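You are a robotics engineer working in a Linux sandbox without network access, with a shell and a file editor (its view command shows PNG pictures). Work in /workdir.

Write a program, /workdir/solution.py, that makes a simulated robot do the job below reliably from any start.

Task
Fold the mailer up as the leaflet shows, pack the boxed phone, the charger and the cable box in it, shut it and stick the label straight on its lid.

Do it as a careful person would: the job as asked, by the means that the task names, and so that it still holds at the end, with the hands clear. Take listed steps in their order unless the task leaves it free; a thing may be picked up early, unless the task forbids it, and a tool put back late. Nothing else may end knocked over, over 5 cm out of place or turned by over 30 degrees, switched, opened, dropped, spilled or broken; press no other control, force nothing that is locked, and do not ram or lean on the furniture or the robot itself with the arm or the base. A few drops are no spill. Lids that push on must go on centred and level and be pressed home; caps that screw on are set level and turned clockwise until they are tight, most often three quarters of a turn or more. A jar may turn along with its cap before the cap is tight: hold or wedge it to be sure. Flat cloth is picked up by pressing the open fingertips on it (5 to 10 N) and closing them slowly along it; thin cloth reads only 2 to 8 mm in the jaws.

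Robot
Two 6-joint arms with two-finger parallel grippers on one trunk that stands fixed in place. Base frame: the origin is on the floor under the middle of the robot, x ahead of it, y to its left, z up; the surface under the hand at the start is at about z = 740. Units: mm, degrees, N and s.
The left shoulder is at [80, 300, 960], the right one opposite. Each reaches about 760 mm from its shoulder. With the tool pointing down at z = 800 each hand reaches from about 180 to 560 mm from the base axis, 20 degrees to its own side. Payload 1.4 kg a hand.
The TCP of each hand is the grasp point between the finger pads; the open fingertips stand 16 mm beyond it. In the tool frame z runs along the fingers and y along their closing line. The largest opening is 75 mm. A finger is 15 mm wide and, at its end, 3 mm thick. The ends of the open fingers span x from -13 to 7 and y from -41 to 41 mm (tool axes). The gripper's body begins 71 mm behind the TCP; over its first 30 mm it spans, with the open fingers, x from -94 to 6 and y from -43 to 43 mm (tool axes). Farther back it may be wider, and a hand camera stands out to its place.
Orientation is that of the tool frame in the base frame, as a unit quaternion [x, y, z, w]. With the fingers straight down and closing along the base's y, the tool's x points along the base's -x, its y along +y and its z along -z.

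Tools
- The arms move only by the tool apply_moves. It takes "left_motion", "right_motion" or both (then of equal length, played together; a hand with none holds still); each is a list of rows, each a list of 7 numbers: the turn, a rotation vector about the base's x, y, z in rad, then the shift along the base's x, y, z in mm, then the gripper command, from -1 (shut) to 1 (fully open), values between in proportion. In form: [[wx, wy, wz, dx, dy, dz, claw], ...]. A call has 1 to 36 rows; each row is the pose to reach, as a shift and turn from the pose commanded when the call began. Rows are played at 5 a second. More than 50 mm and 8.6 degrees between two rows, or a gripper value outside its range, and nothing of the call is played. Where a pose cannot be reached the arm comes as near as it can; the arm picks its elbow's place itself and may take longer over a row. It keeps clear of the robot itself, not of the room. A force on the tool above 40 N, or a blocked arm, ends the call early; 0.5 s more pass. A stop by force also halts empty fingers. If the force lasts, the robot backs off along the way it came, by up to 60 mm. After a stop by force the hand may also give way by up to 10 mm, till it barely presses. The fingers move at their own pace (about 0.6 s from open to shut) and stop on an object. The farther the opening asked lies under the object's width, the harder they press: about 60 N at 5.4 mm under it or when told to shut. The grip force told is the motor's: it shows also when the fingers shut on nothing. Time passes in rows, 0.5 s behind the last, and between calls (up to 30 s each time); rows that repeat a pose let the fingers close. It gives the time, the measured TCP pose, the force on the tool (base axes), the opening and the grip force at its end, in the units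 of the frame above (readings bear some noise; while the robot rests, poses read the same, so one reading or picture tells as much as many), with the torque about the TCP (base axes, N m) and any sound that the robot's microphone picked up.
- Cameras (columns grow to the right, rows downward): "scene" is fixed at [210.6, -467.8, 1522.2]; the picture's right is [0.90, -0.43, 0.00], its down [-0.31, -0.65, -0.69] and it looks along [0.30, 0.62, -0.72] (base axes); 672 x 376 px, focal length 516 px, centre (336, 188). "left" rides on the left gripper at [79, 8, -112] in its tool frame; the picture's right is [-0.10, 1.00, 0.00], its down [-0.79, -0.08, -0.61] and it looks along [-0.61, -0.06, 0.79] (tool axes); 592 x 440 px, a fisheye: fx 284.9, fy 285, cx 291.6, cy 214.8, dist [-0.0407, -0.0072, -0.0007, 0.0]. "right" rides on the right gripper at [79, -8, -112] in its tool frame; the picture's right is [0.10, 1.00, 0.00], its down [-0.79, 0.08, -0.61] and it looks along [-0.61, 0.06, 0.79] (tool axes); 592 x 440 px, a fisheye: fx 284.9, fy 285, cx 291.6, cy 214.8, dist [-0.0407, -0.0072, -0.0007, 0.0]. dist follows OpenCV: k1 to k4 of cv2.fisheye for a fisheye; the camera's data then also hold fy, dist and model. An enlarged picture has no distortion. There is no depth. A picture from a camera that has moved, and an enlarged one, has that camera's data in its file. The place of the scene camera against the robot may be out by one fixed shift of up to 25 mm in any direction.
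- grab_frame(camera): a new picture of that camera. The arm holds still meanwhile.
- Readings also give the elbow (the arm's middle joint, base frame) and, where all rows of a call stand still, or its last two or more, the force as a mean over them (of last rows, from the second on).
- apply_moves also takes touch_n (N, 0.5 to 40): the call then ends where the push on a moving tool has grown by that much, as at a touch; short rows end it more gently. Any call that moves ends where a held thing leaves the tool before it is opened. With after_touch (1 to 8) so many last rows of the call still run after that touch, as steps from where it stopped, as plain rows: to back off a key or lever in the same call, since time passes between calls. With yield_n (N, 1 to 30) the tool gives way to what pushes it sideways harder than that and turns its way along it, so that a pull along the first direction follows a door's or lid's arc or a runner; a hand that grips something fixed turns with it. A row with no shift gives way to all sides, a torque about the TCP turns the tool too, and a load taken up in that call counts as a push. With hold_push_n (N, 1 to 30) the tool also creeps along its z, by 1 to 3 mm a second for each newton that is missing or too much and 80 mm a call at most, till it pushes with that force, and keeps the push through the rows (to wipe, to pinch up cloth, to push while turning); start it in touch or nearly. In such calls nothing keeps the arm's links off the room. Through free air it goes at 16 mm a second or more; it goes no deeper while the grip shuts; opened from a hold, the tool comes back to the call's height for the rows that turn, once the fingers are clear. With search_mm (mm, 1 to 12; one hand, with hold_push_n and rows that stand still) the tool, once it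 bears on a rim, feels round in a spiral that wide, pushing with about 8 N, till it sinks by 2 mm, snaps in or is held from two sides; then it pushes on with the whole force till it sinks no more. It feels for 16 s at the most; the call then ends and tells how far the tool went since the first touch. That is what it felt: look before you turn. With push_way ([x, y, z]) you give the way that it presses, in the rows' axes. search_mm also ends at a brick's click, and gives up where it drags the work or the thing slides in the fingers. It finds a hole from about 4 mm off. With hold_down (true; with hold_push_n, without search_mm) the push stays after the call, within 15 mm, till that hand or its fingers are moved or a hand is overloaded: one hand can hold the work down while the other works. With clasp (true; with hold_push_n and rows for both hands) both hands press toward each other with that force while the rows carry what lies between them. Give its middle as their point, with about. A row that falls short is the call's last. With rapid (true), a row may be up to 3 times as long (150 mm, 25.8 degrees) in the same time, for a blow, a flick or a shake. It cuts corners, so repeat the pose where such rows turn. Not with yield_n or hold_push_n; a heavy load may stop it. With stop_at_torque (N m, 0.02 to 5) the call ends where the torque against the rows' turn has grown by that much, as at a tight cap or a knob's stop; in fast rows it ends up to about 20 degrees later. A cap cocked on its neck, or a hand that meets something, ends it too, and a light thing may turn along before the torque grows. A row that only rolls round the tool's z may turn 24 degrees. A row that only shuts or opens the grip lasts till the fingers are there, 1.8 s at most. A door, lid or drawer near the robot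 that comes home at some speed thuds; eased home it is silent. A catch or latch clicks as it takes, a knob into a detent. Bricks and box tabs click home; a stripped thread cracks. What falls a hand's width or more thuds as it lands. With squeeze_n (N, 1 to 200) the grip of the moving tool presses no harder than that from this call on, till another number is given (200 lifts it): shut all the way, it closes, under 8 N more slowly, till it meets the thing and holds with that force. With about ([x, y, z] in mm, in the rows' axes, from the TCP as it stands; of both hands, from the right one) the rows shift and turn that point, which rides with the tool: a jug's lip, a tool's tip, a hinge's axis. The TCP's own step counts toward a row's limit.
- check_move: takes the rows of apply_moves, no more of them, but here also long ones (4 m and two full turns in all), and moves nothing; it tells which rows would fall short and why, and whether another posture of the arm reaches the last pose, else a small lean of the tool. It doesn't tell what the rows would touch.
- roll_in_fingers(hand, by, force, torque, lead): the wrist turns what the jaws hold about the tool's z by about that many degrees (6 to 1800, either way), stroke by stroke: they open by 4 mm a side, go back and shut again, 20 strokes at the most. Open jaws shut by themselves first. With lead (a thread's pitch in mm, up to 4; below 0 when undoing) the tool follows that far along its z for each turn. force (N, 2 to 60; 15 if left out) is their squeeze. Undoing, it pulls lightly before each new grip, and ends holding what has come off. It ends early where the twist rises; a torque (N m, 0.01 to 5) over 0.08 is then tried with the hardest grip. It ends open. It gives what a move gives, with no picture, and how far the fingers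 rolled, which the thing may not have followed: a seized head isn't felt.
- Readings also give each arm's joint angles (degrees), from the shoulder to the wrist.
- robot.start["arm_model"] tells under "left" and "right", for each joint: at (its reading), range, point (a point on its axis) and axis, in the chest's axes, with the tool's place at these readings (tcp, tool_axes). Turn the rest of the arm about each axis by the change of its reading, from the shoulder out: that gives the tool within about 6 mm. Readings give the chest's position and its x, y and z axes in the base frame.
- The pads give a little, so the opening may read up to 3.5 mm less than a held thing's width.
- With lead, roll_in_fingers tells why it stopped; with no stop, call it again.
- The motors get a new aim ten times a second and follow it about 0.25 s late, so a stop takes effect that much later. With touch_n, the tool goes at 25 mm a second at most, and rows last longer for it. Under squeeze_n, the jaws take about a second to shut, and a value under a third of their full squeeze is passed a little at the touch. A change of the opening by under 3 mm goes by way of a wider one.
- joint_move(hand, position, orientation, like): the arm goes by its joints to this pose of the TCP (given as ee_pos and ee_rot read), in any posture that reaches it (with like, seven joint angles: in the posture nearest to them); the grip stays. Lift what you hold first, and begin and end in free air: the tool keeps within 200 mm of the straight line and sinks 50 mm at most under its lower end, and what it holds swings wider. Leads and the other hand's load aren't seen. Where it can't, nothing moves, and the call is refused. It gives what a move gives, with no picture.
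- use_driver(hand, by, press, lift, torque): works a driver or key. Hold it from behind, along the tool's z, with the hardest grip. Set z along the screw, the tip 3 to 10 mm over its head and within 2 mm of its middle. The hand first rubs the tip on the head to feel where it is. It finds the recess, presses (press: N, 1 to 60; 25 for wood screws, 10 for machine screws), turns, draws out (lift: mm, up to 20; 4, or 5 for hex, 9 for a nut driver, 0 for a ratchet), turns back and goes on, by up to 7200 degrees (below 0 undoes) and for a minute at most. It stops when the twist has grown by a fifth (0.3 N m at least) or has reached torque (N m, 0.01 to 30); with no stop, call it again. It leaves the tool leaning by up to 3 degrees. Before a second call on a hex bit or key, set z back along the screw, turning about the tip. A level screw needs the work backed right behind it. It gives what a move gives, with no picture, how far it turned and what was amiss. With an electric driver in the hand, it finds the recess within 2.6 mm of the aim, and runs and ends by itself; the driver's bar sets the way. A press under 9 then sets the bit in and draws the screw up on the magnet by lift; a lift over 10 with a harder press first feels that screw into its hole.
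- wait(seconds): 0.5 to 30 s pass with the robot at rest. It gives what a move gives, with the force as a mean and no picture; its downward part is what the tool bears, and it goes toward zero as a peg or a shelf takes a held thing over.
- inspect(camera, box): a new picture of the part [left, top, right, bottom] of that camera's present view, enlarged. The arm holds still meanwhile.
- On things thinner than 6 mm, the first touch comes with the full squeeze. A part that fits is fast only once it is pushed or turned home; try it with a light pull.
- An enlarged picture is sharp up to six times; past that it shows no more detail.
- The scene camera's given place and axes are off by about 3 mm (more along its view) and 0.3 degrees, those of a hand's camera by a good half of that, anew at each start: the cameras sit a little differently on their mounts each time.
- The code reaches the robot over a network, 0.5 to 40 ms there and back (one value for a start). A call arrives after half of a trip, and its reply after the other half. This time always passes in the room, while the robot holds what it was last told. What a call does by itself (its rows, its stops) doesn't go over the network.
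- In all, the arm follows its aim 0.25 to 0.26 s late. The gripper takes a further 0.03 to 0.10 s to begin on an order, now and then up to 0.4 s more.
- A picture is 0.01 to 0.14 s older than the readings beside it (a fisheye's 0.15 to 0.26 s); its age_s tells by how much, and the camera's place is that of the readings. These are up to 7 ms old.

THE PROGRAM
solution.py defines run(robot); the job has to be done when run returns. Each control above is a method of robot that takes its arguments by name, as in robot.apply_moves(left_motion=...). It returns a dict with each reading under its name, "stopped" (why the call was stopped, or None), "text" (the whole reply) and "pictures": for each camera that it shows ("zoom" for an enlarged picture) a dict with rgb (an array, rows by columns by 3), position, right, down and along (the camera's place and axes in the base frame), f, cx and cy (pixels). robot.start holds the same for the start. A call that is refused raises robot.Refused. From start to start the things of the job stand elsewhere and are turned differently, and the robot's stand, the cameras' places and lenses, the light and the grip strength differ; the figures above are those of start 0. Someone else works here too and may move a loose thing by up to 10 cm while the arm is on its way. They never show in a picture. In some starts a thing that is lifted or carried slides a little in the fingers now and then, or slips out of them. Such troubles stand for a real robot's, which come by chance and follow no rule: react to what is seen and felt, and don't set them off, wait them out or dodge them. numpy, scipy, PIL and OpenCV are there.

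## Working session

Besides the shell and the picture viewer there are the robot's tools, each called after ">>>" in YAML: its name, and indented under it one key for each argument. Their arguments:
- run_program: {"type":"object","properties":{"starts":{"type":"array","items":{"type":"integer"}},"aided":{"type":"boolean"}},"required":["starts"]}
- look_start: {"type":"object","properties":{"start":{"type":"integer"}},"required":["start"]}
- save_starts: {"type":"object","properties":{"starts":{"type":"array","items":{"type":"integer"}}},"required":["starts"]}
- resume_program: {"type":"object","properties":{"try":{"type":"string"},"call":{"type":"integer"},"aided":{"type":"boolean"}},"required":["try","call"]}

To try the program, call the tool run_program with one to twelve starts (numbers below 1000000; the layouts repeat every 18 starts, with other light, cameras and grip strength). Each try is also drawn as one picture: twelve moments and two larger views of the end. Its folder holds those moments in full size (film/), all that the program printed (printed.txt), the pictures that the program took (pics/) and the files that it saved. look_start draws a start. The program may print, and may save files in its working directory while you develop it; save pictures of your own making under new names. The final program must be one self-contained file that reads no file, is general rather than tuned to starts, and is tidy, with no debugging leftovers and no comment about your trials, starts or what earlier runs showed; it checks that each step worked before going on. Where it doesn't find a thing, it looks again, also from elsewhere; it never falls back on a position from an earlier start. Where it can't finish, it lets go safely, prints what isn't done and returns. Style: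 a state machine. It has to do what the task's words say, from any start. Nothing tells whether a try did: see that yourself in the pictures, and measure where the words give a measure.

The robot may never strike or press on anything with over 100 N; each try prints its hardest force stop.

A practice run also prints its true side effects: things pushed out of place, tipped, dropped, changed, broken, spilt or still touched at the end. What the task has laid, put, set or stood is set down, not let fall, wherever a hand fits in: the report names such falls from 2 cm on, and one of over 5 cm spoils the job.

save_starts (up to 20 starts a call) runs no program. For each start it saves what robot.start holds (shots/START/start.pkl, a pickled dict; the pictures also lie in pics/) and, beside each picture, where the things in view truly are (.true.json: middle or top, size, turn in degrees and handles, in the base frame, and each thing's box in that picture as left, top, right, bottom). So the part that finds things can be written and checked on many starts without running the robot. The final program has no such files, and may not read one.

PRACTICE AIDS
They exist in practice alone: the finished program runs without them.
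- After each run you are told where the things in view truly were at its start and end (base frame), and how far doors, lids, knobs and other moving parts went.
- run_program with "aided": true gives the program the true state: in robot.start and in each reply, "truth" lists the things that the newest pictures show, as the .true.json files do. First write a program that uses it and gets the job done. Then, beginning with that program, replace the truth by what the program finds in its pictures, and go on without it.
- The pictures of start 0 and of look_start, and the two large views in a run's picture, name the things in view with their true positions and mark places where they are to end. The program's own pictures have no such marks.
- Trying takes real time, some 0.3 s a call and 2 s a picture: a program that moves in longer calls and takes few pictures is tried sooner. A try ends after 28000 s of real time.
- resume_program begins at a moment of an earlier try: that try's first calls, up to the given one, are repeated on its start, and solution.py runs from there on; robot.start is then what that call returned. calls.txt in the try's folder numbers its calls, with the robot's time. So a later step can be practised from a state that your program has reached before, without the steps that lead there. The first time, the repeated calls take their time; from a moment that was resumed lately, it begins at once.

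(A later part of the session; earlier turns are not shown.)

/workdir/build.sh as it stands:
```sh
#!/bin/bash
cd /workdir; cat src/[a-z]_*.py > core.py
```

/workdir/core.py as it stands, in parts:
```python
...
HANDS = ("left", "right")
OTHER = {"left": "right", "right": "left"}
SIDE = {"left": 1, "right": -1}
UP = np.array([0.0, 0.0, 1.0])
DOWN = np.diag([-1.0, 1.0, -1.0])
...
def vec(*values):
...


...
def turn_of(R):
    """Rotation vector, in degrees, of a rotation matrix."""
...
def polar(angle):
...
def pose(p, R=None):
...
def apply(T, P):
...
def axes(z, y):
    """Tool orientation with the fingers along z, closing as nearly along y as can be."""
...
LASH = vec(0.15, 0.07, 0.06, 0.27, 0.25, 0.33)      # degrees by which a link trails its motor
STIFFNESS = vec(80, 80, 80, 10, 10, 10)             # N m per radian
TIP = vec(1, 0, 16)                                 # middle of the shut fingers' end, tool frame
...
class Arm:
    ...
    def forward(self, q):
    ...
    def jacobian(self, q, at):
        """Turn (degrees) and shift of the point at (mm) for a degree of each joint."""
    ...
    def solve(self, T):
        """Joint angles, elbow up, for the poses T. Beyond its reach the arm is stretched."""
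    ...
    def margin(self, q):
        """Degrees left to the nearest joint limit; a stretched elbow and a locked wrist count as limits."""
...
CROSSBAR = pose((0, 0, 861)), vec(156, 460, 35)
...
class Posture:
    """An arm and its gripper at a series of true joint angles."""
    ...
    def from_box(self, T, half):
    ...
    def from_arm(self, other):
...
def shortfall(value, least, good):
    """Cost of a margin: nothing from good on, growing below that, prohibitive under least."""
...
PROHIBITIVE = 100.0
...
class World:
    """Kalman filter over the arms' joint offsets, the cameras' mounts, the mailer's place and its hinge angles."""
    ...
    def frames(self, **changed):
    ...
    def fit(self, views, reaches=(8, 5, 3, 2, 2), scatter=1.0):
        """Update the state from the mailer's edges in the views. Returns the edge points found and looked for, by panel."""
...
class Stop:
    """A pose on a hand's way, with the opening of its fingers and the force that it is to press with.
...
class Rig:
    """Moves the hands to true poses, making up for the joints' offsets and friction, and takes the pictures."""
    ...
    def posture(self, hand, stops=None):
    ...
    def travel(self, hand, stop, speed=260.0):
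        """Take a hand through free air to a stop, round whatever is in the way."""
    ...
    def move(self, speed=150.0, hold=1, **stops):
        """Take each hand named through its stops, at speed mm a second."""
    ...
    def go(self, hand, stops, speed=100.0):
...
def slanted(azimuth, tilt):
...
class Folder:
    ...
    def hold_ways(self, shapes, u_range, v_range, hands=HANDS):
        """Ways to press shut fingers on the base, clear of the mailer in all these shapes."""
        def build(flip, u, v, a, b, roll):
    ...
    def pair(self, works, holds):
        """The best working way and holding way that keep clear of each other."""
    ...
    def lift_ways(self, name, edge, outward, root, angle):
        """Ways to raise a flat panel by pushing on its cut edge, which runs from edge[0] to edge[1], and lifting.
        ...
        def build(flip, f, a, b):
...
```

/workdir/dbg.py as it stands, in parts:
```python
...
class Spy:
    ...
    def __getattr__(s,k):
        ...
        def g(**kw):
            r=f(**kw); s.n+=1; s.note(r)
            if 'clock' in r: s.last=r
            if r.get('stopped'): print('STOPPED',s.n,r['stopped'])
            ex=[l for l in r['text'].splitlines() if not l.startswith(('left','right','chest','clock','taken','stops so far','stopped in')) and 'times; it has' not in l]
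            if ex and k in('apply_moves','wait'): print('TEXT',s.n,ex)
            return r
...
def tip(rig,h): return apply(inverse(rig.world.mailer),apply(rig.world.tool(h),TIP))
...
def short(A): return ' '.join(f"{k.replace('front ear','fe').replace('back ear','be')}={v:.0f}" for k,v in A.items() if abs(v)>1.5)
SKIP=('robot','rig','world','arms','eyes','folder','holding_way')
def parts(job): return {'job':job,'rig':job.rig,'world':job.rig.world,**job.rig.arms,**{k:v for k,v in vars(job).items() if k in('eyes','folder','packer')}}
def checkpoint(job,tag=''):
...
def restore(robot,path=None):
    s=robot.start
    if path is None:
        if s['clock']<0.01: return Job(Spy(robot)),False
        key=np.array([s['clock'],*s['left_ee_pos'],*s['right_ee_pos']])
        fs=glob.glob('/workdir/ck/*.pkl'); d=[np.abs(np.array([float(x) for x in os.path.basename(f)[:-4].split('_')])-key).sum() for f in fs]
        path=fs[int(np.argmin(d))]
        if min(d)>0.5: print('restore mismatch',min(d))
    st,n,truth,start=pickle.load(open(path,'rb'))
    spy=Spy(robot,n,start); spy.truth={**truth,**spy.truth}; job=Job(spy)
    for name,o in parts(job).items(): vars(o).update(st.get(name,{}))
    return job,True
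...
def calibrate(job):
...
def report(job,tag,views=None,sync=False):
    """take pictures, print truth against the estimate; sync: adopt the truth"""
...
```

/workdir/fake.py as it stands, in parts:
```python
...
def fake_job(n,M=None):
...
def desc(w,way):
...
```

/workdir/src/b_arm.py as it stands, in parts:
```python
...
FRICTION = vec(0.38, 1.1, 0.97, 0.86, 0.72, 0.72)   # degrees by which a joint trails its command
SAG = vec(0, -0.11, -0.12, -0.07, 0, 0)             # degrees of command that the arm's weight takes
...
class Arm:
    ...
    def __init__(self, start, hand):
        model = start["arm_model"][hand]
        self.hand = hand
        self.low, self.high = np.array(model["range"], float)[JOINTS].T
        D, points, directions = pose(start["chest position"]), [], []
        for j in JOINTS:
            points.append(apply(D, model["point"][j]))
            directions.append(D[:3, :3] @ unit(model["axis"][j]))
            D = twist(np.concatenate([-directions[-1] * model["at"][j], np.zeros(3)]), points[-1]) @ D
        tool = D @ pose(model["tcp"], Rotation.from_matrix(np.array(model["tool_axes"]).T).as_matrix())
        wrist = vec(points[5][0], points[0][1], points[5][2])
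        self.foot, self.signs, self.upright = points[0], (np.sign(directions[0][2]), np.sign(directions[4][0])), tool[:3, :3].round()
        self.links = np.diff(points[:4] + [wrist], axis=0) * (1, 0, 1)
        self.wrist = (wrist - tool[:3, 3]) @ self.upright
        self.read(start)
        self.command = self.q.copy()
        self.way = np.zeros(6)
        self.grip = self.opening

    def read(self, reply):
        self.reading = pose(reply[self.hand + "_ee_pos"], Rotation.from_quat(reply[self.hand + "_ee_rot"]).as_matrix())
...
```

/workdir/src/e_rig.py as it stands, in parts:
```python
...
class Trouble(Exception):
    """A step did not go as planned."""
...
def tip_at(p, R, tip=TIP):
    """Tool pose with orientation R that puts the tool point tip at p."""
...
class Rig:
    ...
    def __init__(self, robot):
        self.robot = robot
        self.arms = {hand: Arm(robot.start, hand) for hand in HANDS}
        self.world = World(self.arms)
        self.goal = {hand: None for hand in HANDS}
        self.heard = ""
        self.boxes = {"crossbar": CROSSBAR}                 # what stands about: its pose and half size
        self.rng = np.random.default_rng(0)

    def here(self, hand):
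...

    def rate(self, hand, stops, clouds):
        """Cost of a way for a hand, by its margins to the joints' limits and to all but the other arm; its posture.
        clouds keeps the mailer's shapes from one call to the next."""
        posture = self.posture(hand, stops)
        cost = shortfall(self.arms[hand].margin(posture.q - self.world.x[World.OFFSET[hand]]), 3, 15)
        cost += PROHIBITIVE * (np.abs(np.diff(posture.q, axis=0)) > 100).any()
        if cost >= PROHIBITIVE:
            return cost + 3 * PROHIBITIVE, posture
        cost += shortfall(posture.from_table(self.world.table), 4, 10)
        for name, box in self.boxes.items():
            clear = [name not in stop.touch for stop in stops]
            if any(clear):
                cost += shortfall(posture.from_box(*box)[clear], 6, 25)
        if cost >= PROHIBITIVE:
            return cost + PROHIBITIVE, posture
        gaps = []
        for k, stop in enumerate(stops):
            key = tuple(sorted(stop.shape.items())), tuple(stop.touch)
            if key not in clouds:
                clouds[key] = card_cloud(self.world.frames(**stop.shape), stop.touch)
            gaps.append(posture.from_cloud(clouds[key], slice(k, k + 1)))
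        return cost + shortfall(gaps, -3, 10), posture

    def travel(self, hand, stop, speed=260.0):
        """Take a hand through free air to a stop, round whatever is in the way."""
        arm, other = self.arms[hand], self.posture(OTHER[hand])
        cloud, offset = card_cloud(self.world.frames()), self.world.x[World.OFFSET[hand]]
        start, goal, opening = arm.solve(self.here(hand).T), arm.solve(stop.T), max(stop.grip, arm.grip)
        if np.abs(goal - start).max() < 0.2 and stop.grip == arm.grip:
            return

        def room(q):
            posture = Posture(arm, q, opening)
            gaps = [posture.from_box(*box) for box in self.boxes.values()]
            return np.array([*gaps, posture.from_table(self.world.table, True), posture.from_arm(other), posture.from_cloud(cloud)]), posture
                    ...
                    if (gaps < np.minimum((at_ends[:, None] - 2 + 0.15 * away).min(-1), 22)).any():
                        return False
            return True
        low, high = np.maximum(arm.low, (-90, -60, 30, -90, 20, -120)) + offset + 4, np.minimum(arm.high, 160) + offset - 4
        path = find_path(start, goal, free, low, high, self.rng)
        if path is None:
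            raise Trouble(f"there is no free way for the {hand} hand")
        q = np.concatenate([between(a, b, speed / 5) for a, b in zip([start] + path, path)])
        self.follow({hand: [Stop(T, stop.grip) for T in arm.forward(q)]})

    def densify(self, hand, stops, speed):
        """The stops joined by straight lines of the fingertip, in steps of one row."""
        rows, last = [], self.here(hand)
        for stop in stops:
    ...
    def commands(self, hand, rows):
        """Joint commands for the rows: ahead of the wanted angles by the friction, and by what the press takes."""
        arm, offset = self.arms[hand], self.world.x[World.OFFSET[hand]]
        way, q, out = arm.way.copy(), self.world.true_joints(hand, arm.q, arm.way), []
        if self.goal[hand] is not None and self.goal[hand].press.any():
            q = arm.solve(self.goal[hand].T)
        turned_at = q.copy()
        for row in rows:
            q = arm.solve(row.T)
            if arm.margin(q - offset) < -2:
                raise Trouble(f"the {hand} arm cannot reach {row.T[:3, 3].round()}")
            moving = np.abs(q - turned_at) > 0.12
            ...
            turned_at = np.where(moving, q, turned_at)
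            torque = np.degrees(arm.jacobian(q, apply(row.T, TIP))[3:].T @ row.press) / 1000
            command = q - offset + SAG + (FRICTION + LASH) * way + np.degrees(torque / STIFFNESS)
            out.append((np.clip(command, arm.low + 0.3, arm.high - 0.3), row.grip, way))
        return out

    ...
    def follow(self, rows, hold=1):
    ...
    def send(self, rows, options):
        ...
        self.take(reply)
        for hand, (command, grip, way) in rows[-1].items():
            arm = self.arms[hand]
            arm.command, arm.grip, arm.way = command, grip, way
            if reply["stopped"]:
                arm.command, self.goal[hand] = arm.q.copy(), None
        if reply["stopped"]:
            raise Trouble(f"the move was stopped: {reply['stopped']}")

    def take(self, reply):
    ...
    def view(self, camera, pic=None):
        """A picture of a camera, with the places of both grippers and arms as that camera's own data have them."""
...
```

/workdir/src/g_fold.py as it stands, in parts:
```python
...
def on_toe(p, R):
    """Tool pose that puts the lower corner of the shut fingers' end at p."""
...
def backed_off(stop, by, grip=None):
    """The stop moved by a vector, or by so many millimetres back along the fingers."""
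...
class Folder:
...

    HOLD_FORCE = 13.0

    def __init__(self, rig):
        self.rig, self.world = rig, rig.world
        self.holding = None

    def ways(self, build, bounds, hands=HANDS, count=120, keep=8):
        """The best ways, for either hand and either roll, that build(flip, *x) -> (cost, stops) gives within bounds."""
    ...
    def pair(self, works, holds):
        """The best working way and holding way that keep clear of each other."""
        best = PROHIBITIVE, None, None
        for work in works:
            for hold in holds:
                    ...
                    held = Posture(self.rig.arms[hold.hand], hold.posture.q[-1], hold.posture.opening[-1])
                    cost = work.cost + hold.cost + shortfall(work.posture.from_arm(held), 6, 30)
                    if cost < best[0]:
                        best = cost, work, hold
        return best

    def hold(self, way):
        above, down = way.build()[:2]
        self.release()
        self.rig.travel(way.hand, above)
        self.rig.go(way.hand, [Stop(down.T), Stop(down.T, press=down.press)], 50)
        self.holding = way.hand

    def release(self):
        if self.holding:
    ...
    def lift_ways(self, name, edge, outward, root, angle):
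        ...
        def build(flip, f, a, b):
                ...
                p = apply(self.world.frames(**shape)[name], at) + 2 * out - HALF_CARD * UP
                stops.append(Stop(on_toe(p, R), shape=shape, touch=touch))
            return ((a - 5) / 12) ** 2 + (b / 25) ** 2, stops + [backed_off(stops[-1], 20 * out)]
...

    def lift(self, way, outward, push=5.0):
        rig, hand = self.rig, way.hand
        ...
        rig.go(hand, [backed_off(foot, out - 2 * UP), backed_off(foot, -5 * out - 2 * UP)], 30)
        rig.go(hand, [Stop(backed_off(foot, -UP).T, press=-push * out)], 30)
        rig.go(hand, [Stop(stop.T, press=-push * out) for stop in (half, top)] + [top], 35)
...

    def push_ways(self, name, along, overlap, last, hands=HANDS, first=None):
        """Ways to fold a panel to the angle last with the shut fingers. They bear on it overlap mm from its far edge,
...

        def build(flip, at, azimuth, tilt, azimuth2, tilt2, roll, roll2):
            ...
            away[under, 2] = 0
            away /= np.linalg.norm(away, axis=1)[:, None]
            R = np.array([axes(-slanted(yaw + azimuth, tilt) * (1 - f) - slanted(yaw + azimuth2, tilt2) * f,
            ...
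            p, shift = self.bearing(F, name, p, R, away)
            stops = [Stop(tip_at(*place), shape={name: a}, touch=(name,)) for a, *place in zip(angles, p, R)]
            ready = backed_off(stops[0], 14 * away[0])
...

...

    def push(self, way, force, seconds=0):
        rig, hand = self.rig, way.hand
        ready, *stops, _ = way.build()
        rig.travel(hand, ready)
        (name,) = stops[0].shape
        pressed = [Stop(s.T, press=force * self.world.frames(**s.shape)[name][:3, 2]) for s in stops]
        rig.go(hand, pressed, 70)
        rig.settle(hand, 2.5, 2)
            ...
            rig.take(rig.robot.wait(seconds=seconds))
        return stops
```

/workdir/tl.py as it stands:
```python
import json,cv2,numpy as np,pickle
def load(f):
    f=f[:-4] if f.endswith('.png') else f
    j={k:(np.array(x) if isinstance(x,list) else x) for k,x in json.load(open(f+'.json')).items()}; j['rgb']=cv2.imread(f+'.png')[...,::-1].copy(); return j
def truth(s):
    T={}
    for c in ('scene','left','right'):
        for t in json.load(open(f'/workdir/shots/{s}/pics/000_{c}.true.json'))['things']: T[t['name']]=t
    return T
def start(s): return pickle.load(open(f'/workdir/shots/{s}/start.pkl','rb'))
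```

View /workdir/v/a.png

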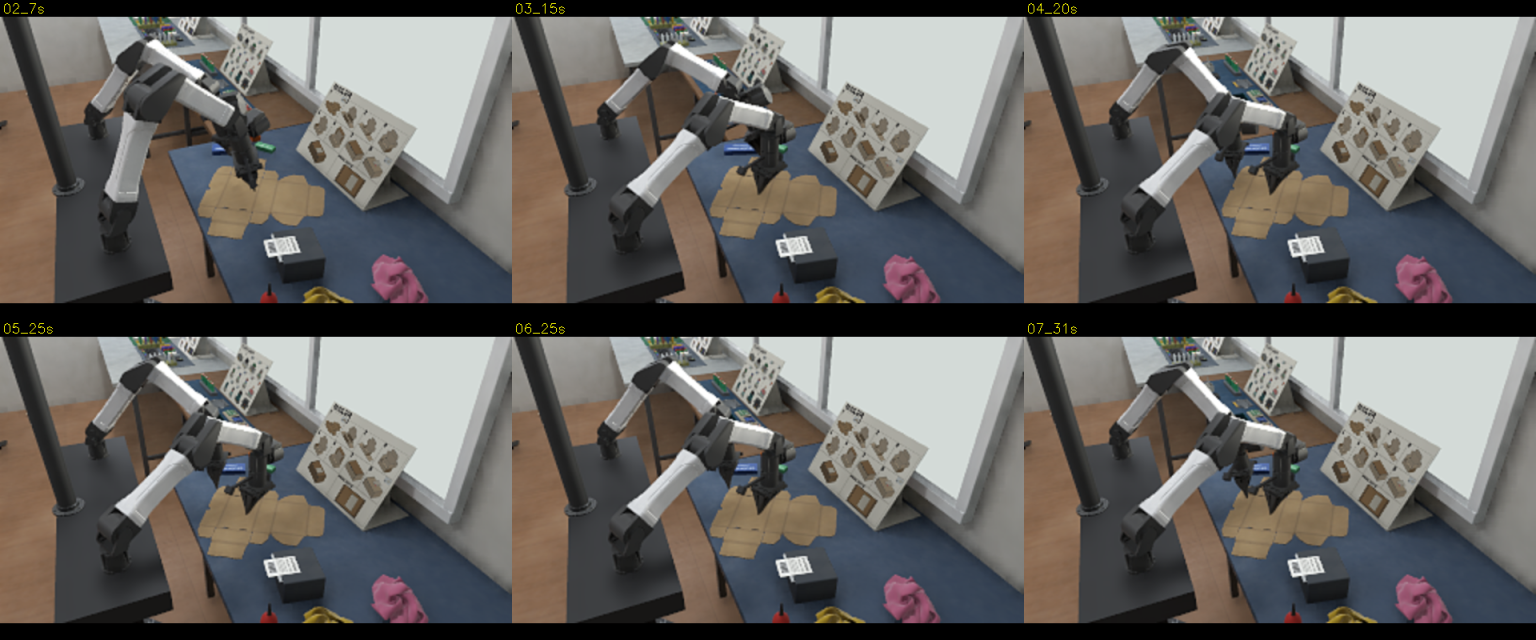

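```bash
cd /workdir && cat > solution.py <<'E'
import sys; sys.path.insert(0,'/workdir')
from dbg import *
from fake import desc
def run(robot):
    job,resumed=restore(robot); rig=job.rig; w=rig.world; f=job.folder; robot=rig.robot
    H=f.hold_ways([{'front':a} for a in (0,150)],(-75,75),(-20,45))
    L=f.lift_ways('front',[(-85,-116.3),(85,-116.3)],(0,-1),'front',40)
    c,a,b=f.pair(L,H); print(desc(w,a)); print(desc(w,b))
    above, down = b.build()[:2]
    rig.travel(b.hand, above); print(robot.last['text'],robot.last.keys()); print(tip(rig,b.hand),rig.arms[b.hand].command-rig.arms[b.hand].q, rig.posture('left').from_arm(rig.posture('right')))
    rig.go(b.hand, [Stop(down.T), Stop(down.T, press=down.press)], 50); print(robot.last['text'][-400:])
E
```

```text
(no output)
```

>>> resume_program:
  try: "016_start13"
  call: 10
  aided: true

```text
start 13: the program ran to its end; ended at 15 s after 2 calls; force stops 0; side effects: none; picture: runs/017_start13/film.png
truly, at the start (base frame, mm): mailer middle [465.0, -72.0, 741.0], turned -123.0 degrees; boxed phone middle [519.0, 200.0, 750.0], turned 71.0 degrees; mailer inside top [468.0, -74.0, 743.0], turned -123.0 degrees; charger middle [650.0, 252.0, 753.0], turned 180.0 degrees; cable box middle [656.0, 158.0, 749.0], turned 38.0 degrees; label middle [449.0, -421.0, 815.0], turned -102.0 degrees; mailer right front ear middle [328.0, -124.0, 741.0], turned to -0.0 degrees (shut 90.0, open 0.0); mailer right outer wall middle [396.0, -177.0, 741.0], turned to -0.0 degrees (shut 90.0, open 0.0); mailer right wall top middle [378.0, -205.0, 741.0], turned to 0.0 degrees (shut 90.0, open 0.0); mailer right inner wall middle [360.0, -232.0, 741.0], turned to 0.0 degrees (shut 90.0,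 open 0.0); mailer front wall middle [392.0, -24.0, 741.0], turned to 0.0 degrees (shut 90.0, open 0.0); mailer right back ear middle [472.0, -218.0, 741.0], turned to 0.0 degrees (shut 90.0, open 0.0); mailer back wall middle [538.0, -119.0, 741.0], turned to -0.0 degrees (shut 90.0, open 0.0); mailer left front ear middle [458.0, 74.0, 741.0], turned to -0.0 degrees (shut 90.0, open 0.0); mailer right lid wing middle [552.0, -256.0, 741.0], turned to 0.0 degrees (shut 90.0, open 0.0); mailer left outer wall middle [534.0, 34.0, 741.0], turned to -0.0 degrees (shut 90.0, open 0.0)
truly, at the end (base frame, mm): mailer middle [465.0, -72.0, 741.0], turned -123.0 degrees; boxed phone middle [519.0, 200.0, 750.0], turned 71.0 degrees; mailer inside top [468.0, -74.0, 743.0], turned -123.0 degrees; charger middle [650.0, 252.0, 753.0], turned 180.0 degrees; cable box middle [656.0, 158.0, 749.0], turned 38.0 degrees; label middle [449.0, -421.0, 815.0], turned -102.0 degrees; mailer back wall middle [538.0, -119.0, 741.0], turned to -0.0 degrees (shut 90.0, open 0.0); mailer right outer wall middle [396.0, -177.0, 741.0], turned to -0.0 degrees (shut 90.0, open 0.0); mailer right back ear middle [472.0, -218.0, 741.0], turned to 0.0 degrees (shut 90.0, open 0.0); mailer left outer wall middle [534.0, 34.0, 741.0], turned to -0.0 degrees (shut 90.0, open 0.0); mailer left wall top middle [552.0, 61.0, 741.0], turned to 0.0 degrees (shut 90.0, open 0.0); mailer front wall middle [392.0, -24.0, 741.0], turned to 0.0 degrees (shut 90.0, open 0.0); mailer left back ear middle [601.0, -19.0, 741.0], turned to 0.0 degrees (shut 90.0, open 0.0); mailer right wall top middle [378.0, -205.0, 741.0], turned to 0.0 degrees (shut 90.0, open 0.0); mailer left front ear middle [458.0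, 74.0, 741.0], turned to -0.0 degrees (shut 90.0, open 0.0); mailer left inner wall middle [569.0, 88.0, 741.0], turned to 0.0 degrees (shut 90.0, open 0.0)
truly, parts that move: mailer right front ear turns from 90 (shut) to 0 (open) degrees: -0 at the start, -0 to -0 on the way, -0 at the end; mailer right outer wall turns from 90 (shut) to 0 (open) degrees: -0 at the start, -0 to -0 on the way, -0 at the end; mailer right wall top turns from 90 (shut) to 0 (open) degrees: 0 at the start, 0 to 0 on the way, 0 at the end; mailer right inner wall turns from 90 (shut) to 0 (open) degrees: 0 at the start, 0 to 0 on the way, 0 at the end; mailer front wall turns from 90 (shut) to 0 (open) degrees: 0 at the start, 0 to 0 on the way, 0 at the end; mailer right back ear turns from 90 (shut) to 0 (open) degrees: 0 at the start, 0 to 0 on the way, 0 at the end; mailer back wall turns from 90 (shut) to 0 (open) degrees: -0 at the start, -0 to -0 on the way, -0 at the end; mailer left front ear turns from 90 (shut) to 0 (open) degrees: -0 at the start, -0 to -0 on the way, -0 at the end
restore mismatch 0.7999999999999714
left 0.0 tip[ -52.3 -121.2    3.6] az-102 tilt5 x[ 1. -0.  0.] -> tip[ -52.3 -124.4   36.4] az-102 tilt5 x[ 1. -0.  0.]
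right 0.2 tip[35.8 24.6  1.7] az138 tilt4 x[ 0.8 -0.5  0.1] -> tip[35.8 24.6  1.7] az138 tilt4 x[ 0.8 -0.5  0.1]
clock: 14.4
left_ee_pos: [525.0, 2.9, 846.7]
left_ee_rot: [0.308, 0.915, -0.058, 0.255]
left_ft_force: [-8.9, 5.3, 0.1]
left_torque: [0.11, 0.01, 0.0]
left_opening: 0.0
left_gripper_force: 45.7
left_joint angles: [33.2, 49.9, 0.0, 66.2, 33.5, 90.8, -4.4]
left_elbow: [245.9, 178.9, 1130.0]
right_ee_pos: [472.3, -114.1, 777.2]
right_ee_rot: [-0.189, 0.982, 0.023, -0.015]
right_ft_force: [-11.0, -5.2, 1.3]
right_torque: [0.07, -0.02, 0.1]
right_opening: 0.0
right_gripper_force: 40.4
right_joint angles: [23.1, 63.5, 0.0, 54.3, 63.3, 87.1, 1.3]
right_elbow: [296.1, -199.9, 1078.0]
right hand out of reach, approached as far as the arm can: row 7 (row 7: the arm would meet the other arm; short by 7.0 mm and 2.0 degrees)
right joints allow a turn about the tool's z of: [120.0, 0.0]
chest position: [-0.0, 0.0, 960.1]
chest axes: [[1.0, 0.0, 0.0], [0.0, 1.0, 0.0], [0.0, 0.0, 1.0]] dict_keys(['stopped', 'text', 'clock', 'left_ee_pos', 'left_ee_rot', 'left_ft_force', 'left_torque', 'left_opening', 'left_gripper_force', 'left_joint angles', 'left_elbow', 'right_ee_pos', 'right_ee_rot', 'right_ft_force', 'right_torque', 'right_opening', 'right_gripper_force', 'right_joint angles', 'right_elbow', 'right hand out of reach, approached as far as the arm can', "right joints allow a turn about the tool's z of", 'chest position', 'chest axes', 'truth', 'pictures'])
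[31.6 30.8 19.9] [ 0.9  3.4 -4.2  4.3  1.5  2.5] [-2.2]
5
right_joint angles: [23.1, 63.7, 0.0, 53.7, 64.5, 87.4, 1.7]
right_elbow: [295.9, -198.9, 1077.1]
right hand out of reach, approached as far as the arm can: row 1 (row 1: the arm would meet the other arm; short by 6.0 mm and 0.0 degrees)
right joints allow a turn about the tool's z of: [120.0, 0.0]
chest position: [-0.0, 0.0, 960.1]
chest axes: [[1.0, 0.0, 0.0], [0.0, 1.0, 0.0], [0.0, 0.0, 1.0]]
```

```bash
cd /workdir && cat > solution.py <<'E'
import sys; sys.path.insert(0,'/workdir')
from dbg import *
def run(robot):
    rig=Rig(robot); rng=np.random.default_rng(1); out=[]
    rig.move(left=[Stop(pose(vec(350,280,900),DOWN),0)],right=[Stop(pose(vec(350,-280,900),DOWN),0)])
    def rows(h,Ts):
        a=rig.arms[h]; S=a.forward(a.command)
        return [[float(x) for x in (*np.radians(turn_of(T[:3,:3]@S[:3,:3].T)),*(T[:3,3]-S[:3,3]),-1)] for T in Ts]
    def rnd(h):
        while True:
            az=rng.uniform(-180,180); R=axes(-slanted(az,rng.uniform(0,1)**1.5*70),polar(rng.uniform(0,360)))
            p=vec(rng.uniform(250,520),rng.uniform(-120,120),rng.uniform(745,860))
            Ts=np.array([pose(p+[0,SIDE[h]*d,0],R) for d in np.linspace(130,0,27)])
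            q=rig.arms[h].solve(Ts)
            if rig.arms[h].margin(q).min()>5 and Posture(rig.arms[h],q,0).from_box(*CROSSBAR).min()>15: return Ts,q
    n=0
    while n<260:
        (A,qa),(B,qb)=rnd('left'),rnd('right')
        g=Posture(rig.arms['left'],qa,0).from_arm(Posture(rig.arms['right'],qb,0))
        if g[0]<60 or g.min()>-15: continue
        r=robot.check_move(left_motion=rows('left',A),right_motion=rows('right',B)); n+=1
        out.append((qa,qb,g,r['text']))
        if n<3: print(r['text'][:700])
    pickle.dump(out,open('keep.pkl','wb'))
E
```

```text
(no output)
```

>>> run_program:
  starts: [13]
  aided: true

```text
start 13: the program ran to its end; ended at 13 s after 261 calls; force stops 0; side effects: none; picture: runs/018_start13/film.png
truly, at the start (base frame, mm): mailer middle [465.0, -72.0, 741.0], turned -123.0 degrees; boxed phone middle [519.0, 200.0, 750.0], turned 71.0 degrees; mailer inside top [468.0, -74.0, 743.0], turned -123.0 degrees; charger middle [650.0, 252.0, 753.0], turned 180.0 degrees; cable box middle [656.0, 158.0, 749.0], turned 38.0 degrees; label middle [449.0, -421.0, 815.0], turned -102.0 degrees; mailer right front ear middle [328.0, -124.0, 741.0], turned to -0.0 degrees (shut 90.0, open 0.0); mailer right outer wall middle [396.0, -177.0, 741.0], turned to -0.0 degrees (shut 90.0, open 0.0); mailer right wall top middle [378.0, -205.0, 741.0], turned to 0.0 degrees (shut 90.0, open 0.0); mailer right inner wall middle [360.0, -232.0, 741.0], turned to 0.0 degrees (shut 90.0, open 0.0); mailer front wall middle [392.0, -24.0, 741.0], turned to 0.0 degrees (shut 90.0, open 0.0); mailer right back ear middle [472.0, -218.0, 741.0], turned to 0.0 degrees (shut 90.0, open 0.0); mailer back wall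 middle [538.0, -119.0, 741.0], turned to -0.0 degrees (shut 90.0, open 0.0); mailer left front ear middle [458.0, 74.0, 741.0], turned to -0.0 degrees (shut 90.0, open 0.0); mailer right lid wing middle [552.0, -256.0, 741.0], turned to 0.0 degrees (shut 90.0, open 0.0); mailer left outer wall middle [534.0, 34.0, 741.0], turned to -0.0 degrees (shut 90.0, open 0.0)
truly, at the end (base frame, mm): mailer middle [465.0, -72.0, 741.0], turned -123.0 degrees; boxed phone middle [519.0, 200.0, 750.0], turned 71.0 degrees; mailer inside top [468.0, -74.0, 743.0], turned -123.0 degrees; charger middle [650.0, 252.0, 753.0], turned 180.0 degrees; cable box middle [656.0, 158.0, 749.0], turned 38.0 degrees; label middle [449.0, -421.0, 815.0], turned -102.0 degrees; mailer right inner wall middle [360.0, -232.0, 741.0], turned to 0.0 degrees (shut 90.0, open 0.0); mailer right wall top middle [378.0, -205.0, 741.0], turned to 0.0 degrees (shut 90.0, open 0.0); mailer right outer wall middle [396.0, -177.0, 741.0], turned to -0.0 degrees (shut 90.0, open 0.0); mailer right back ear middle [472.0, -218.0, 741.0], turned to 0.0 degrees (shut 90.0, open 0.0); mailer right front ear middle [328.0, -124.0, 741.0], turned to -0.0 degrees (shut 90.0, open 0.0); label feeder middle [489.0, -429.0, 777.0], turned -102.0 degrees; mailer right lid wing middle [552.0, -256.0, 741.0], turned to 0.0 degrees (shut 90.0, open 0.0); mailer left front ear middle [458.0, 74.0, 741.0], turned to -0.0 degrees (shut 90.0, open 0.0); air blower middle [357.0, -548.0, 797.0], turned -90.0 degrees; mailer back wall middle [538.0, -119.0, 741.0], turned to -0.0 degrees (shut 90.0, open 0.0)
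truly, parts that move: mailer right front ear turns from 90 (shut) to 0 (open) degrees: -0 at the start, -0 to -0 on the way, -0 at the end; mailer right outer wall turns from 90 (shut) to 0 (open) degrees: -0 at the start, -0 to -0 on the way, -0 at the end; mailer right wall top turns from 90 (shut) to 0 (open) degrees: 0 at the start, 0 to 0 on the way, 0 at the end; mailer right inner wall turns from 90 (shut) to 0 (open) degrees: 0 at the start, 0 to 0 on the way, 0 at the end; mailer front wall turns from 90 (shut) to 0 (open) degrees: 0 at the start, 0 to 0 on the way, 0 at the end; mailer right back ear turns from 90 (shut) to 0 (open) degrees: 0 at the start, 0 to 0 on the way, 0 at the end; mailer back wall turns from 90 (shut) to 0 (open) degrees: -0 at the start, -0 to -0 on the way, -0 at the end; mailer left front ear turns from 90 (shut) to 0 (open) degrees: -0 at the start, -0 to -0 on the way, -0 at the end
every row is in reach
every row is in reach
```

```bash
cd /workdir && python - <<'E'
import pickle,collections,re
D=pickle.load(open('runs/018_start13/keep.pkl','rb'))
c=collections.Counter(re.sub(r'[\d.]+','N',d[3])[:160] for d in D)
for k,v in c.most_common(8): print(v,repr(k))
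for d in D:
    if d[3]!='every row is in reach': print(d[3][:500]); break
E
```

```text
179 'every row is in reach'
59 'left hand would fall short: row N (row N: the arm would meet the other arm; short by N mm and N degrees; another posture of the arm reaches the last pose)'
22 'right hand would fall short: row N (row N: the arm would meet the other arm; short by N mm and N degrees; another posture of the arm reaches the last pose)'
right hand would fall short: row 18 (row 18: the arm would meet the other arm; short by 5.0 mm and 0.0 degrees; another posture of the arm reaches the last pose)
```

```bash
cd /workdir && cat > t2.py <<'E'
from fake import *
import re
job=fake_job(13); A=job.rig.arms
D=pickle.load(open('runs/018_start13/keep.pkl','rb'))
home={h:Posture(A[h],A[h].solve(pose(vec(350,280*SIDE[h],900),DOWN)),0) for h in HANDS}
ok=[];bad=[]
for qa,qb,g,t in D:
    G={'left':Posture(A['left'],qa,0).from_arm(home['right']),'right':Posture(A['right'],qb,0).from_arm(home['left'])}
    m=re.match(r'(\w+) hand would fall short: row (\d+)',t)
    if m: k=int(m[2])-1; bad.append((g[k],G[m[1]][k],k))
    else: ok.append((g.min(),min(G['left'].min(),G['right'].min())))
print(np.percentile(bad,[0,5,25,50,75,95,100],axis=0).T); print(np.percentile(ok,[0,5,25,50,75,95,100],axis=0).T)
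E
python t2.py
```

```text
[[-33.9 -22.8 -16.4 -12.2  -6.6   0.1   6.7]
 [ 34.8  73.4 153.5 193.  234.9 278.1 356.5]
 [  7.    9.   14.   18.   22.   25.   26. ]]
[[-76.3 -68.9 -59.  -45.  -28.7 -16.6 -15.1]
 [ -4.6  44.7  92.1 118.3 141.7 180.5 206.1]]
```

```bash
cd /workdir && python - <<'E'
s=open('src/e_rig.py').read()
s=s.replace('''        arm, other = self.arms[hand], self.posture(OTHER[hand])
        cloud,''','''        self.make_room(hand, [stop])
        arm, other = self.arms[hand], self.posture(OTHER[hand])
        cloud,''')
s=s.replace('''    def travel(self''','''    def make_room(self, hand, stops):
        """Take the other hand aside if it is in the way of these stops, unless it is at work."""
        other = OTHER[hand]
        if other not in self.busy and self.posture(hand, stops).from_arm(self.posture(other)).min() < 25:
            self.park(other)

    def park(self, hand):
        self.busy.add(OTHER[hand]) if (idle := OTHER[hand] not in self.busy) else None
        self.travel(hand, Stop(pose((320, 290 * SIDE[hand], 930), DOWN), self.arms[hand].grip))
        if idle:
            self.busy.discard(OTHER[hand])

    def travel(self''')
s=s.replace('''        self.follow({hand: [Stop(T, stop.grip) for T in arm.forward(q)]})
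''','''        self.follow({hand: [Stop(T, stop.grip) for T in arm.forward(q)]})
        if arm.checks < 4:
            arm.checks += 1
            arm.command = arm.command + (arm.q + SAG + FRICTION * arm.way - arm.command) / arm.checks
''')
s=s.replace('''        self.heard = ""
''','''        self.heard = ""
        self.busy = set()                                   # hands that hold or press something
''')
s=s.replace('''        for hand, (command, grip, way) in rows[-1].items():
            arm = self.arms[hand]
            arm.command, arm.grip, arm.way = command, grip, way
            if reply["stopped"]:
                arm.command, self.goal[hand] = arm.q.copy(), None
        if reply["stopped"]:
            raise Trouble(f"the move was stopped: {reply['stopped']}")
''','''        short = "out of reach" in reply["text"]
        for hand, (command, grip, way) in rows[-1].items():
            arm = self.arms[hand]
            arm.command, arm.grip, arm.way = command, grip, way
            if reply["stopped"] or short:
                arm.command, arm.checks, self.goal[hand] = arm.q + (not reply["stopped"]) * (SAG + FRICTION * way), 0, None
        if reply["stopped"] or short:
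            raise Trouble(f"the move was stopped: {reply['stopped'] or 'out of reach'}")
''')
s=s.replace('''    def park(self, hand):
        self.busy.add(OTHER[hand]) if (idle := OTHER[hand] not in self.busy) else None
        self.travel(hand, Stop(pose((320, 290 * SIDE[hand], 930), DOWN), self.arms[hand].grip))
        if idle:
            self.busy.discard(OTHER[hand])

    def travel(self, hand, stop, speed=260.0):
        """Take a hand through free air to a stop, round whatever is in the way."""
        self.make_room(hand, [stop])
''','''    def park(self, hand):
        self.fly(hand, Stop(pose((320, 290 * SIDE[hand], 930), DOWN), self.arms[hand].grip))

    def travel(self, hand, stops):
        """Take a hand to the first of its stops, with room for all of them."""
        self.make_room(hand, stops)
        self.fly(hand, stops[0])

    def fly(self, hand, stop, speed=260.0):
        """Take a hand through free air to a stop, round whatever is in the way."""
''')
open('src/e_rig.py','w').write(s)
s=open('src/b_arm.py').read()
s=s.replace('''        self.grip = self.opening
''','''        self.grip = self.opening
        self.checks = 4                             # free moves that have confirmed the command since it was last in doubt
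''')
open('src/b_arm.py','w').write(s)
s=open('src/g_fold.py').read()
s=s.replace('self.rig.travel(way.hand, above)','self.rig.travel(way.hand, [above, down])').replace('rig.travel(hand, ready)','rig.travel(hand, [ready] + stops)')
s=s.replace("        self.holding = way.hand\n","        self.holding = way.hand\n        self.rig.busy.add(way.hand)\n").replace("        self.holding = None\n\n    def lift_ways","        self.rig.busy.discard(self.holding)\n        self.holding = None\n\n    def lift_ways")
s=s.replace('from_arm(held), 6, 30)','from_arm(held), 10, 32)')
s=s.replace("away /= np.linalg.norm(away, axis=1)[:, None]","away /= np.linalg.norm(away, axis=1)[:, None] + 1e-9")
open('src/g_fold.py','w').write(s)
s=open('dbg.py').read()
s=s.replace("if not l.startswith(('left','right','chest','clock','taken','stops so far','stopped in')) and","if not l.startswith(('left_','right_','left joints','right joints','chest','clock','taken','stops so far','stopped in')) and")
s=s.replace("if min(d)>0.5:","if min(d)>2:").replace("SKIP=('robot',","SKIP=('shapes','robot',")
open('dbg.py','w').write(s)
E
./build.sh; cat > solution.py <<'E'
import sys; sys.path.insert(0,'/workdir')
from dbg import *
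from fake import desc
def run(robot):
    job,resumed=restore(robot); rig=job.rig; w=rig.world; f=job.folder; robot=rig.robot
    if not resumed:
        calibrate(job); checkpoint(job,'cal')
    H=f.hold_ways([{'front':a} for a in (0,150)],(-75,75),(-20,45))
    L=f.lift_ways('front',[(-85,-116.3),(85,-116.3)],(0,-1),'front',40)
    c,a,b=f.pair(L,H); print(desc(w,a)); print(desc(w,b))
    f.hold(b)
    for k in range(3):
        rig.travel(a.hand,a.build())
        w.fit([rig.view(a.hand)])
        f.lift(a,(0,-1))
        A=report(job,'lifted',(a.hand,'scene'),True)
        if A.get('front',0)>6: break
    else: return
    checkpoint(job,'lifted')
    P=f.push_ways('front',(-80,80),16,150)
    c,a,b=f.pair(P,H); print(desc(w,a)); print(desc(w,b))
    f.hold(b)
    stops=f.push(a,1.5)
    report(job,'pushed',(a.hand,'scene')); print(rig.arms[a.hand].force,rig.arms[a.hand].command-rig.arms[a.hand].q)
    rig.take(robot.wait(seconds=10))
    rig.go(a.hand,stops[::-1][1:len(stops)//2+2],100)
    rig.go(a.hand,[backed_off(rig.here(a.hand),70*UP)],100)
    report(job,'rest',HANDS+('scene',),True)
    checkpoint(job,'front')
E
```

```text
(no output)
```

>>> run_program:
  starts: [10]
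  aided: true

```text
start 10: the program crashed; ended at 29 s after 20 calls; force stops 0; side effects: wm box is still touched; picture: runs/019_start10/film.png
truly, at the start (base frame, mm): mailer middle [359.0, -2.0, 741.0], turned -91.0 degrees; boxed phone middle [293.0, 288.0, 750.0], turned -84.0 degrees; mailer inside top [363.0, -2.0, 743.0], turned -91.0 degrees; charger middle [450.0, 286.0, 753.0], turned 91.0 degrees; cable box middle [505.0, 185.0, 749.0], turned 11.0 degrees; label middle [465.0, -295.0, 815.0], turned -103.0 degrees; mailer right outer wall middle [357.0, -128.0, 741.0], turned to -0.0 degrees (shut 90.0, open 0.0); mailer left inner wall middle [363.0, 190.0, 741.0], turned to 0.0 degrees (shut 90.0, open 0.0); mailer right front ear middle [272.0, -118.0, 741.0], turned to -0.0 degrees (shut 90.0, open 0.0); mailer right wall top middle [357.0, -160.0, 741.0], turned to 0.0 degrees (shut 90.0, open 0.0); mailer left wall top middle [362.0, 157.0, 741.0], turned to 0.0 degrees (shut 90.0, open 0.0); mailer front wall middle [273.0, 0.0, 741.0], turned to 0.0 degrees (shut 90.0, open 0.0); mailer right inner wall middle [356.0, -193.0, 741.0], turned to 0.0 degrees (shut 90.0, open 0.0); mailer left outer wall middle [362.0, 124.0, 741.0], turned to -0.0 degrees (shut 90.0, open 0.0); mailer left front ear middle [276.0, 118.0, 741.0], turned to -0.0 degrees (shut 90.0, open 0.0); mailer right back ear middle [443.0, -121.0, 741.0], turned to 0.0 degrees (shut 90.0, open 0.0)
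truly, at the end (base frame, mm): mailer middle [359.0, -2.0, 741.0], turned -91.0 degrees; boxed phone middle [293.0, 288.0, 750.0], turned -84.0 degrees; mailer inside top [363.0, -2.0, 743.0], turned -91.0 degrees; charger middle [450.0, 286.0, 753.0], turned 91.0 degrees; cable box middle [505.0, 185.0, 749.0], turned 11.0 degrees; label middle [465.0, -295.0, 815.0], turned -103.0 degrees; mailer back wall middle [447.0, -3.0, 741.0], turned to 0.0 degrees (shut 90.0, open 0.0); mailer left front ear middle [276.0, 118.0, 742.0], turned to 0.0 degrees (shut 90.0, open 0.0); mailer front wall middle [273.0, 0.0, 741.0], turned to -0.0 degrees (shut 90.0, open 0.0); mailer left outer wall middle [362.0, 124.0, 741.0], turned to 0.0 degrees (shut 90.0, open 0.0); mailer left wall top middle [362.0, 157.0, 742.0], turned to -0.0 degrees (shut 90.0, open 0.0); mailer right outer wall middle [357.0, -128.0, 741.0], turned to 0.0 degrees (shut 90.0, open 0.0); mailer right back ear middle [443.0, -121.0, 742.0], turned to 0.0 degrees (shut 90.0, open 0.0); mailer left back ear middle [447.0, 115.0, 742.0], turned to 0.0 degrees (shut 90.0, open 0.0); mailer lid middle [532.0, -5.0, 741.0], turned to -0.0 degrees (shut 90.0, open 0.0); mailer left inner wall middle [363.0, 190.0, 742.0], turned to -0.0 degrees (shut 90.0, open 0.0)
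truly, parts that move: mailer right outer wall turns from 90 (shut) to 0 (open) degrees: -0 at the start, -0 to -0 on the way, 0 at the end; mailer left inner wall turns from 90 (shut) to 0 (open) degrees: 0 at the start, 0 to 0 on the way, -0 at the end; mailer right front ear turns from 90 (shut) to 0 (open) degrees: -0 at the start, -0 to -0 on the way, 0 at the end; mailer right wall top turns from 90 (shut) to 0 (open) degrees: 0 at the start, 0 to 0 on the way, -0 at the end; mailer left wall top turns from 90 (shut) to 0 (open) degrees: 0 at the start, 0 to 0 on the way, -0 at the end; mailer front wall turns from 90 (shut) to 0 (open) degrees: 0 at the start, 0 to 0 on the way, -0 at the end; mailer right inner wall turns from 90 (shut) to 0 (open) degrees: 0 at the start, 0 to 0 on the way, 0 at the end; mailer left outer wall turns from 90 (shut) to 0 (open) degrees: -0 at the start, -0 to -0 on the way, 0 at the end
cal 567 580 [-91.5 356.7  -6.6 737.6] [359, -2, 741, -91, 0]
== CK cal call 10 t=10 cpu=1
left 0.0 tip[ -84.2 -121.3    3.6] az-108 tilt3 x[-1. -0. -0.] -> tip[ -84.2 -124.5   36.4] az-108 tilt3 x[-1. -0. -0.]
right 0.1 tip[-0.7 19.7  1.7] az44 tilt7 x[ 0.8 -0.6 -0. ] -> tip[-0.7 19.7  1.7] az44 tilt7 x[ 0.8 -0.6 -0. ]
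TEXT 20 ['left hand out of reach, approached as far as the arm can: row 7 (row 7: the arm would meet the other arm; short by 9.0 mm and 0.0 degrees)']
Traceback (most recent call last):
  File "solution.py", line 15, in run
    f.lift(a,(0,-1))
    ~~~~~~^^^^^^^^^^
  File "/workdir/core.py", line 1153, in lift
    rig.go(hand, [Stop(stop.T, press=-push * out) for stop in (half, top)] + [top], 35)
    ~~~~~~^^^^^^^^^^^^^^^^^^^^^^^^^^^^^^^^^^^^^^^^^^^^^^^^^^^^^^^^^^^^^^^^^^^^^^^^^^^^^
  File "/workdir/core.py", line 944, in go
    self.move(speed, **{hand: stops})
    ~~~~~~~~~^^^^^^^^^^^^^^^^^^^^^^^^
  File "/workdir/core.py", line 941, in move
    self.follow({hand: self.densify(hand, way, speed) for hand, way in stops.items()}, hold)
    ~~~~~~~~~~~^^^^^^^^^^^^^^^^^^^^^^^^^^^^^^^^^^^^^^^^^^^^^^^^^^^^^^^^^^^^^^^^^^^^^^^^^^^^^
  File "/workdir/core.py", line 950, in follow
    self.play(plans, hold)
    ~~~~~~~~~^^^^^^^^^^^^^
  File "/workdir/core.py", line 989, in play
    self.send(rows[first:first + 36], options)
    ~~~~~~~~~^^^^^^^^^^^^^^^^^^^^^^^^^^^^^^^^^
  File "/workdir/core.py", line 1010, in send
    raise Trouble(f"the move was stopped: {reply['stopped'] or 'out of reach'}")
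core.Trouble: the move was stopped: out of reach
```

```bash
cd /workdir && python - <<'E'
s=open('src/e_rig.py').read()
s=s.replace('''    def rate(self''','''    def commanded(self, hand, stops):
        """The postures that the robot is told to take for these stops. It keeps these clear of itself, not the true ones."""
        return Posture(self.arms[hand], np.array([self.aim(hand, stop)[1] for stop in stops]), [stop.grip for stop in stops])

    def aim(self, hand, stop):
        """True joint angles at a stop, and their command: less the offsets, plus what the weight and the press take."""
        arm = self.arms[hand]
        q = arm.solve(stop.T)
        torque = np.degrees(arm.jacobian(q, apply(stop.T, TIP))[3:].T @ stop.press) / 1000 if stop.press.any() else 0
        return q, q - self.world.x[World.OFFSET[hand]] + SAG + np.degrees(torque / STIFFNESS)

    def rate(self''')
s=s.replace('''            q = arm.solve(row.T)
            if arm.margin''','''            q, command = self.aim(hand, row)
            if arm.margin''')
s=s.replace('''            torque = np.degrees(arm.jacobian(q, apply(row.T, TIP))[3:].T @ row.press) / 1000
            command = q - offset + SAG + (FRICTION + LASH) * way + np.degrees(torque / STIFFNESS)
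            out.append((np.clip(command, arm''','''            out.append((np.clip(command + (FRICTION + LASH) * way, arm''')
open('src/e_rig.py','w').write(s)
s=open('src/g_fold.py').read()
s=s.replace('''        best = PROHIBITIVE, None, None
''','''        best, told = (PROHIBITIVE, None, None), {}
''')
s=s.replace('''                    if cost < best[0]:
                        best = cost, work, hold
''','''                    if cost < best[0]:
                        for way, first in ((work, 0), (hold, -1)):
                            if way not in told:
                                told[way] = self.rig.commanded(way.hand, way.build()[first:])
                        cost += shortfall(told[work].from_arm(told[hold]), 12, 35)
                    if cost < best[0]:
                        best = cost, work, hold
''').replace('from_arm(held), 10, 32)','from_arm(held), 6, 22)')
s=s.replace("stops.append(Stop(on_toe(p, R), shape=shape, touch=touch))","stops.append(Stop(on_toe(p, R), press=-self.EDGE_FORCE * out, shape=shape, touch=touch))")
s=s.replace("    HOLD_FORCE = 13.0\n","    HOLD_FORCE, EDGE_FORCE = 13.0, 5.0\n")
s=s.replace("def lift(self, way, outward, push=5.0)","def lift(self, way, outward)")
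s=s.replace("press=-push * out)], 30)","press=foot.press)], 30)").replace("[Stop(stop.T, press=-push * out) for stop in (half, top)] + [top], 35)","[half, top, Stop(top.T)], 35)")
s=s.replace("def push_ways(self, name, along, overlap, last, hands","def push_ways(self, name, along, overlap, last, force, hands")
s=s.replace("stops = [Stop(tip_at(*place), shape={name: a}, touch=(name,)) for a, *place in zip(angles, p, R)]","stops = [Stop(tip_at(*place), 0, force * n, {name: a}, (name,)) for a, n, *place in zip(angles, F[:, :3, 2], p, R)]")
s=s.replace('''        (name,) = stops[0].shape
        pressed = [Stop(s.T, press=force * self.world.frames(**s.shape)[name][:3, 2]) for s in stops]
        rig.go(hand, pressed, 70)''','''        rig.go(hand, stops, 70)''').replace("def push(self, way, force, seconds=0)","def push(self, way, seconds=0)").replace("        return stops\n","        return [Stop(stop.T) for stop in stops]\n")
open('src/g_fold.py','w').write(s)
E
./build.sh; sed -i 's/16,150)/16,150,1.5)/; s/f.push(a,1.5)/f.push(a)/' solution.py t1.py; cat > t2.py <<'E'
from fake import *
class R: 
    Refused=Exception; start={'clock':1}
f=sorted(glob.glob('ck/10.*'),key=os.path.getmtime)[-1]
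job,_=restore(R(),f); rig=job.rig; w=rig.world; f=job.folder
print(w.x[:24].reshape(4,6))
H=f.hold_ways([{'front':a} for a in (0,150)],(-75,75),(-20,45))
L=f.lift_ways('front',[(-85,-116.3),(85,-116.3)],(0,-1),'front',40)
for a,b in ((L[0],[h for h in H if h.hand!=L[0].hand][0]),f.pair(L,H)[1:]):
    print(desc(w,a)); print(desc(w,b)); print(a.posture.from_arm(rig.posture(b.hand,b.build()[-1:])),rig.commanded(a.hand,a.build()).from_arm(rig.commanded(b.hand,b.build()[-1:])))
E
python t2.py
```

```text
Traceback (most recent call last):
  File "/workdir/t2.py", line 4, in <module>
    f=sorted(glob.glob('ck/10.*'),key=os.path.getmtime)[-1]
      ~~~~~~~~~~~~~~~~~~~~~~~~~~~~~~~~~~~~~~~~~~~~~~~~~^^^^
IndexError: list index out of range
```

```bash
cd /workdir && ls -lt ck | head; sed -i "s#ck/10\.\*#ck/*#" t2.py; python t2.py
```

```text
total 4380
-rw-r--r-- 1 agent agent 794796 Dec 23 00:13 9.60_428.90_90.00_845.10_426.30_-83.00_852.60.pkl
-rw-r--r-- 1 agent agent 974165 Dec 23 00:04 46.40_389.20_40.40_792.00_471.20_-114.60_778.00.pkl
-rw-r--r-- 1 agent agent 974452 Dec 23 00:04 46.10_240.70_83.60_795.10_405.00_-13.10_803.50.pkl
-rw-r--r-- 1 agent agent 865064 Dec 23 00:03 11.00_524.80_2.60_846.60_522.70_-175.40_842.50.pkl
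-rw-r--r-- 1 agent agent 865170 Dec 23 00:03 9.80_427.60_88.60_844.30_426.90_-82.70_852.40.pkl
[[ 1.  -0.4  1.8 -1.8 -1.3 -1.7]
 [-0.8 -0.2 -0.3 -0.5  2.  -1.3]
 [-0.8  0.5  0.7  1.5  0.1 -0.6]
 [ 0.3  0.   0.2  0.  -1.2 -1.5]]
left 0.0 tip[ -84.2 -121.3    3.6] az-108 tilt3 x[-1. -0. -0.] -> tip[ -84.2 -124.5   36.4] az-108 tilt3 x[-1. -0. -0.]
right 0.1 tip[-0.7 19.7  1.7] az44 tilt7 x[ 0.8 -0.6 -0. ] -> tip[-0.7 19.7  1.7] az44 tilt7 x[ 0.8 -0.6 -0. ]
[56.7 48.6 43.8 52.9 47.2 66.2] [49.8 54.9 32.9 26.7  7.6 40.6]
left 0.0 tip[ -83.3 -121.3    3.7] az-131 tilt4 x[-1. -0. -0.] -> tip[ -83.3 -124.5   36.5] az-131 tilt4 x[-1. -0. -0.]
right 0.5 tip[51.8 20.9  2.3] az110 tilt8 x[ 0.4 -0.9  0.1] -> tip[51.8 20.9  2.3] az110 tilt8 x[ 0.4 -0.9  0.1]
[42.2 34.6 30.8 40.4 49.4 56.4] [51.6 48.4 36.  32.  34.6 53. ]
```

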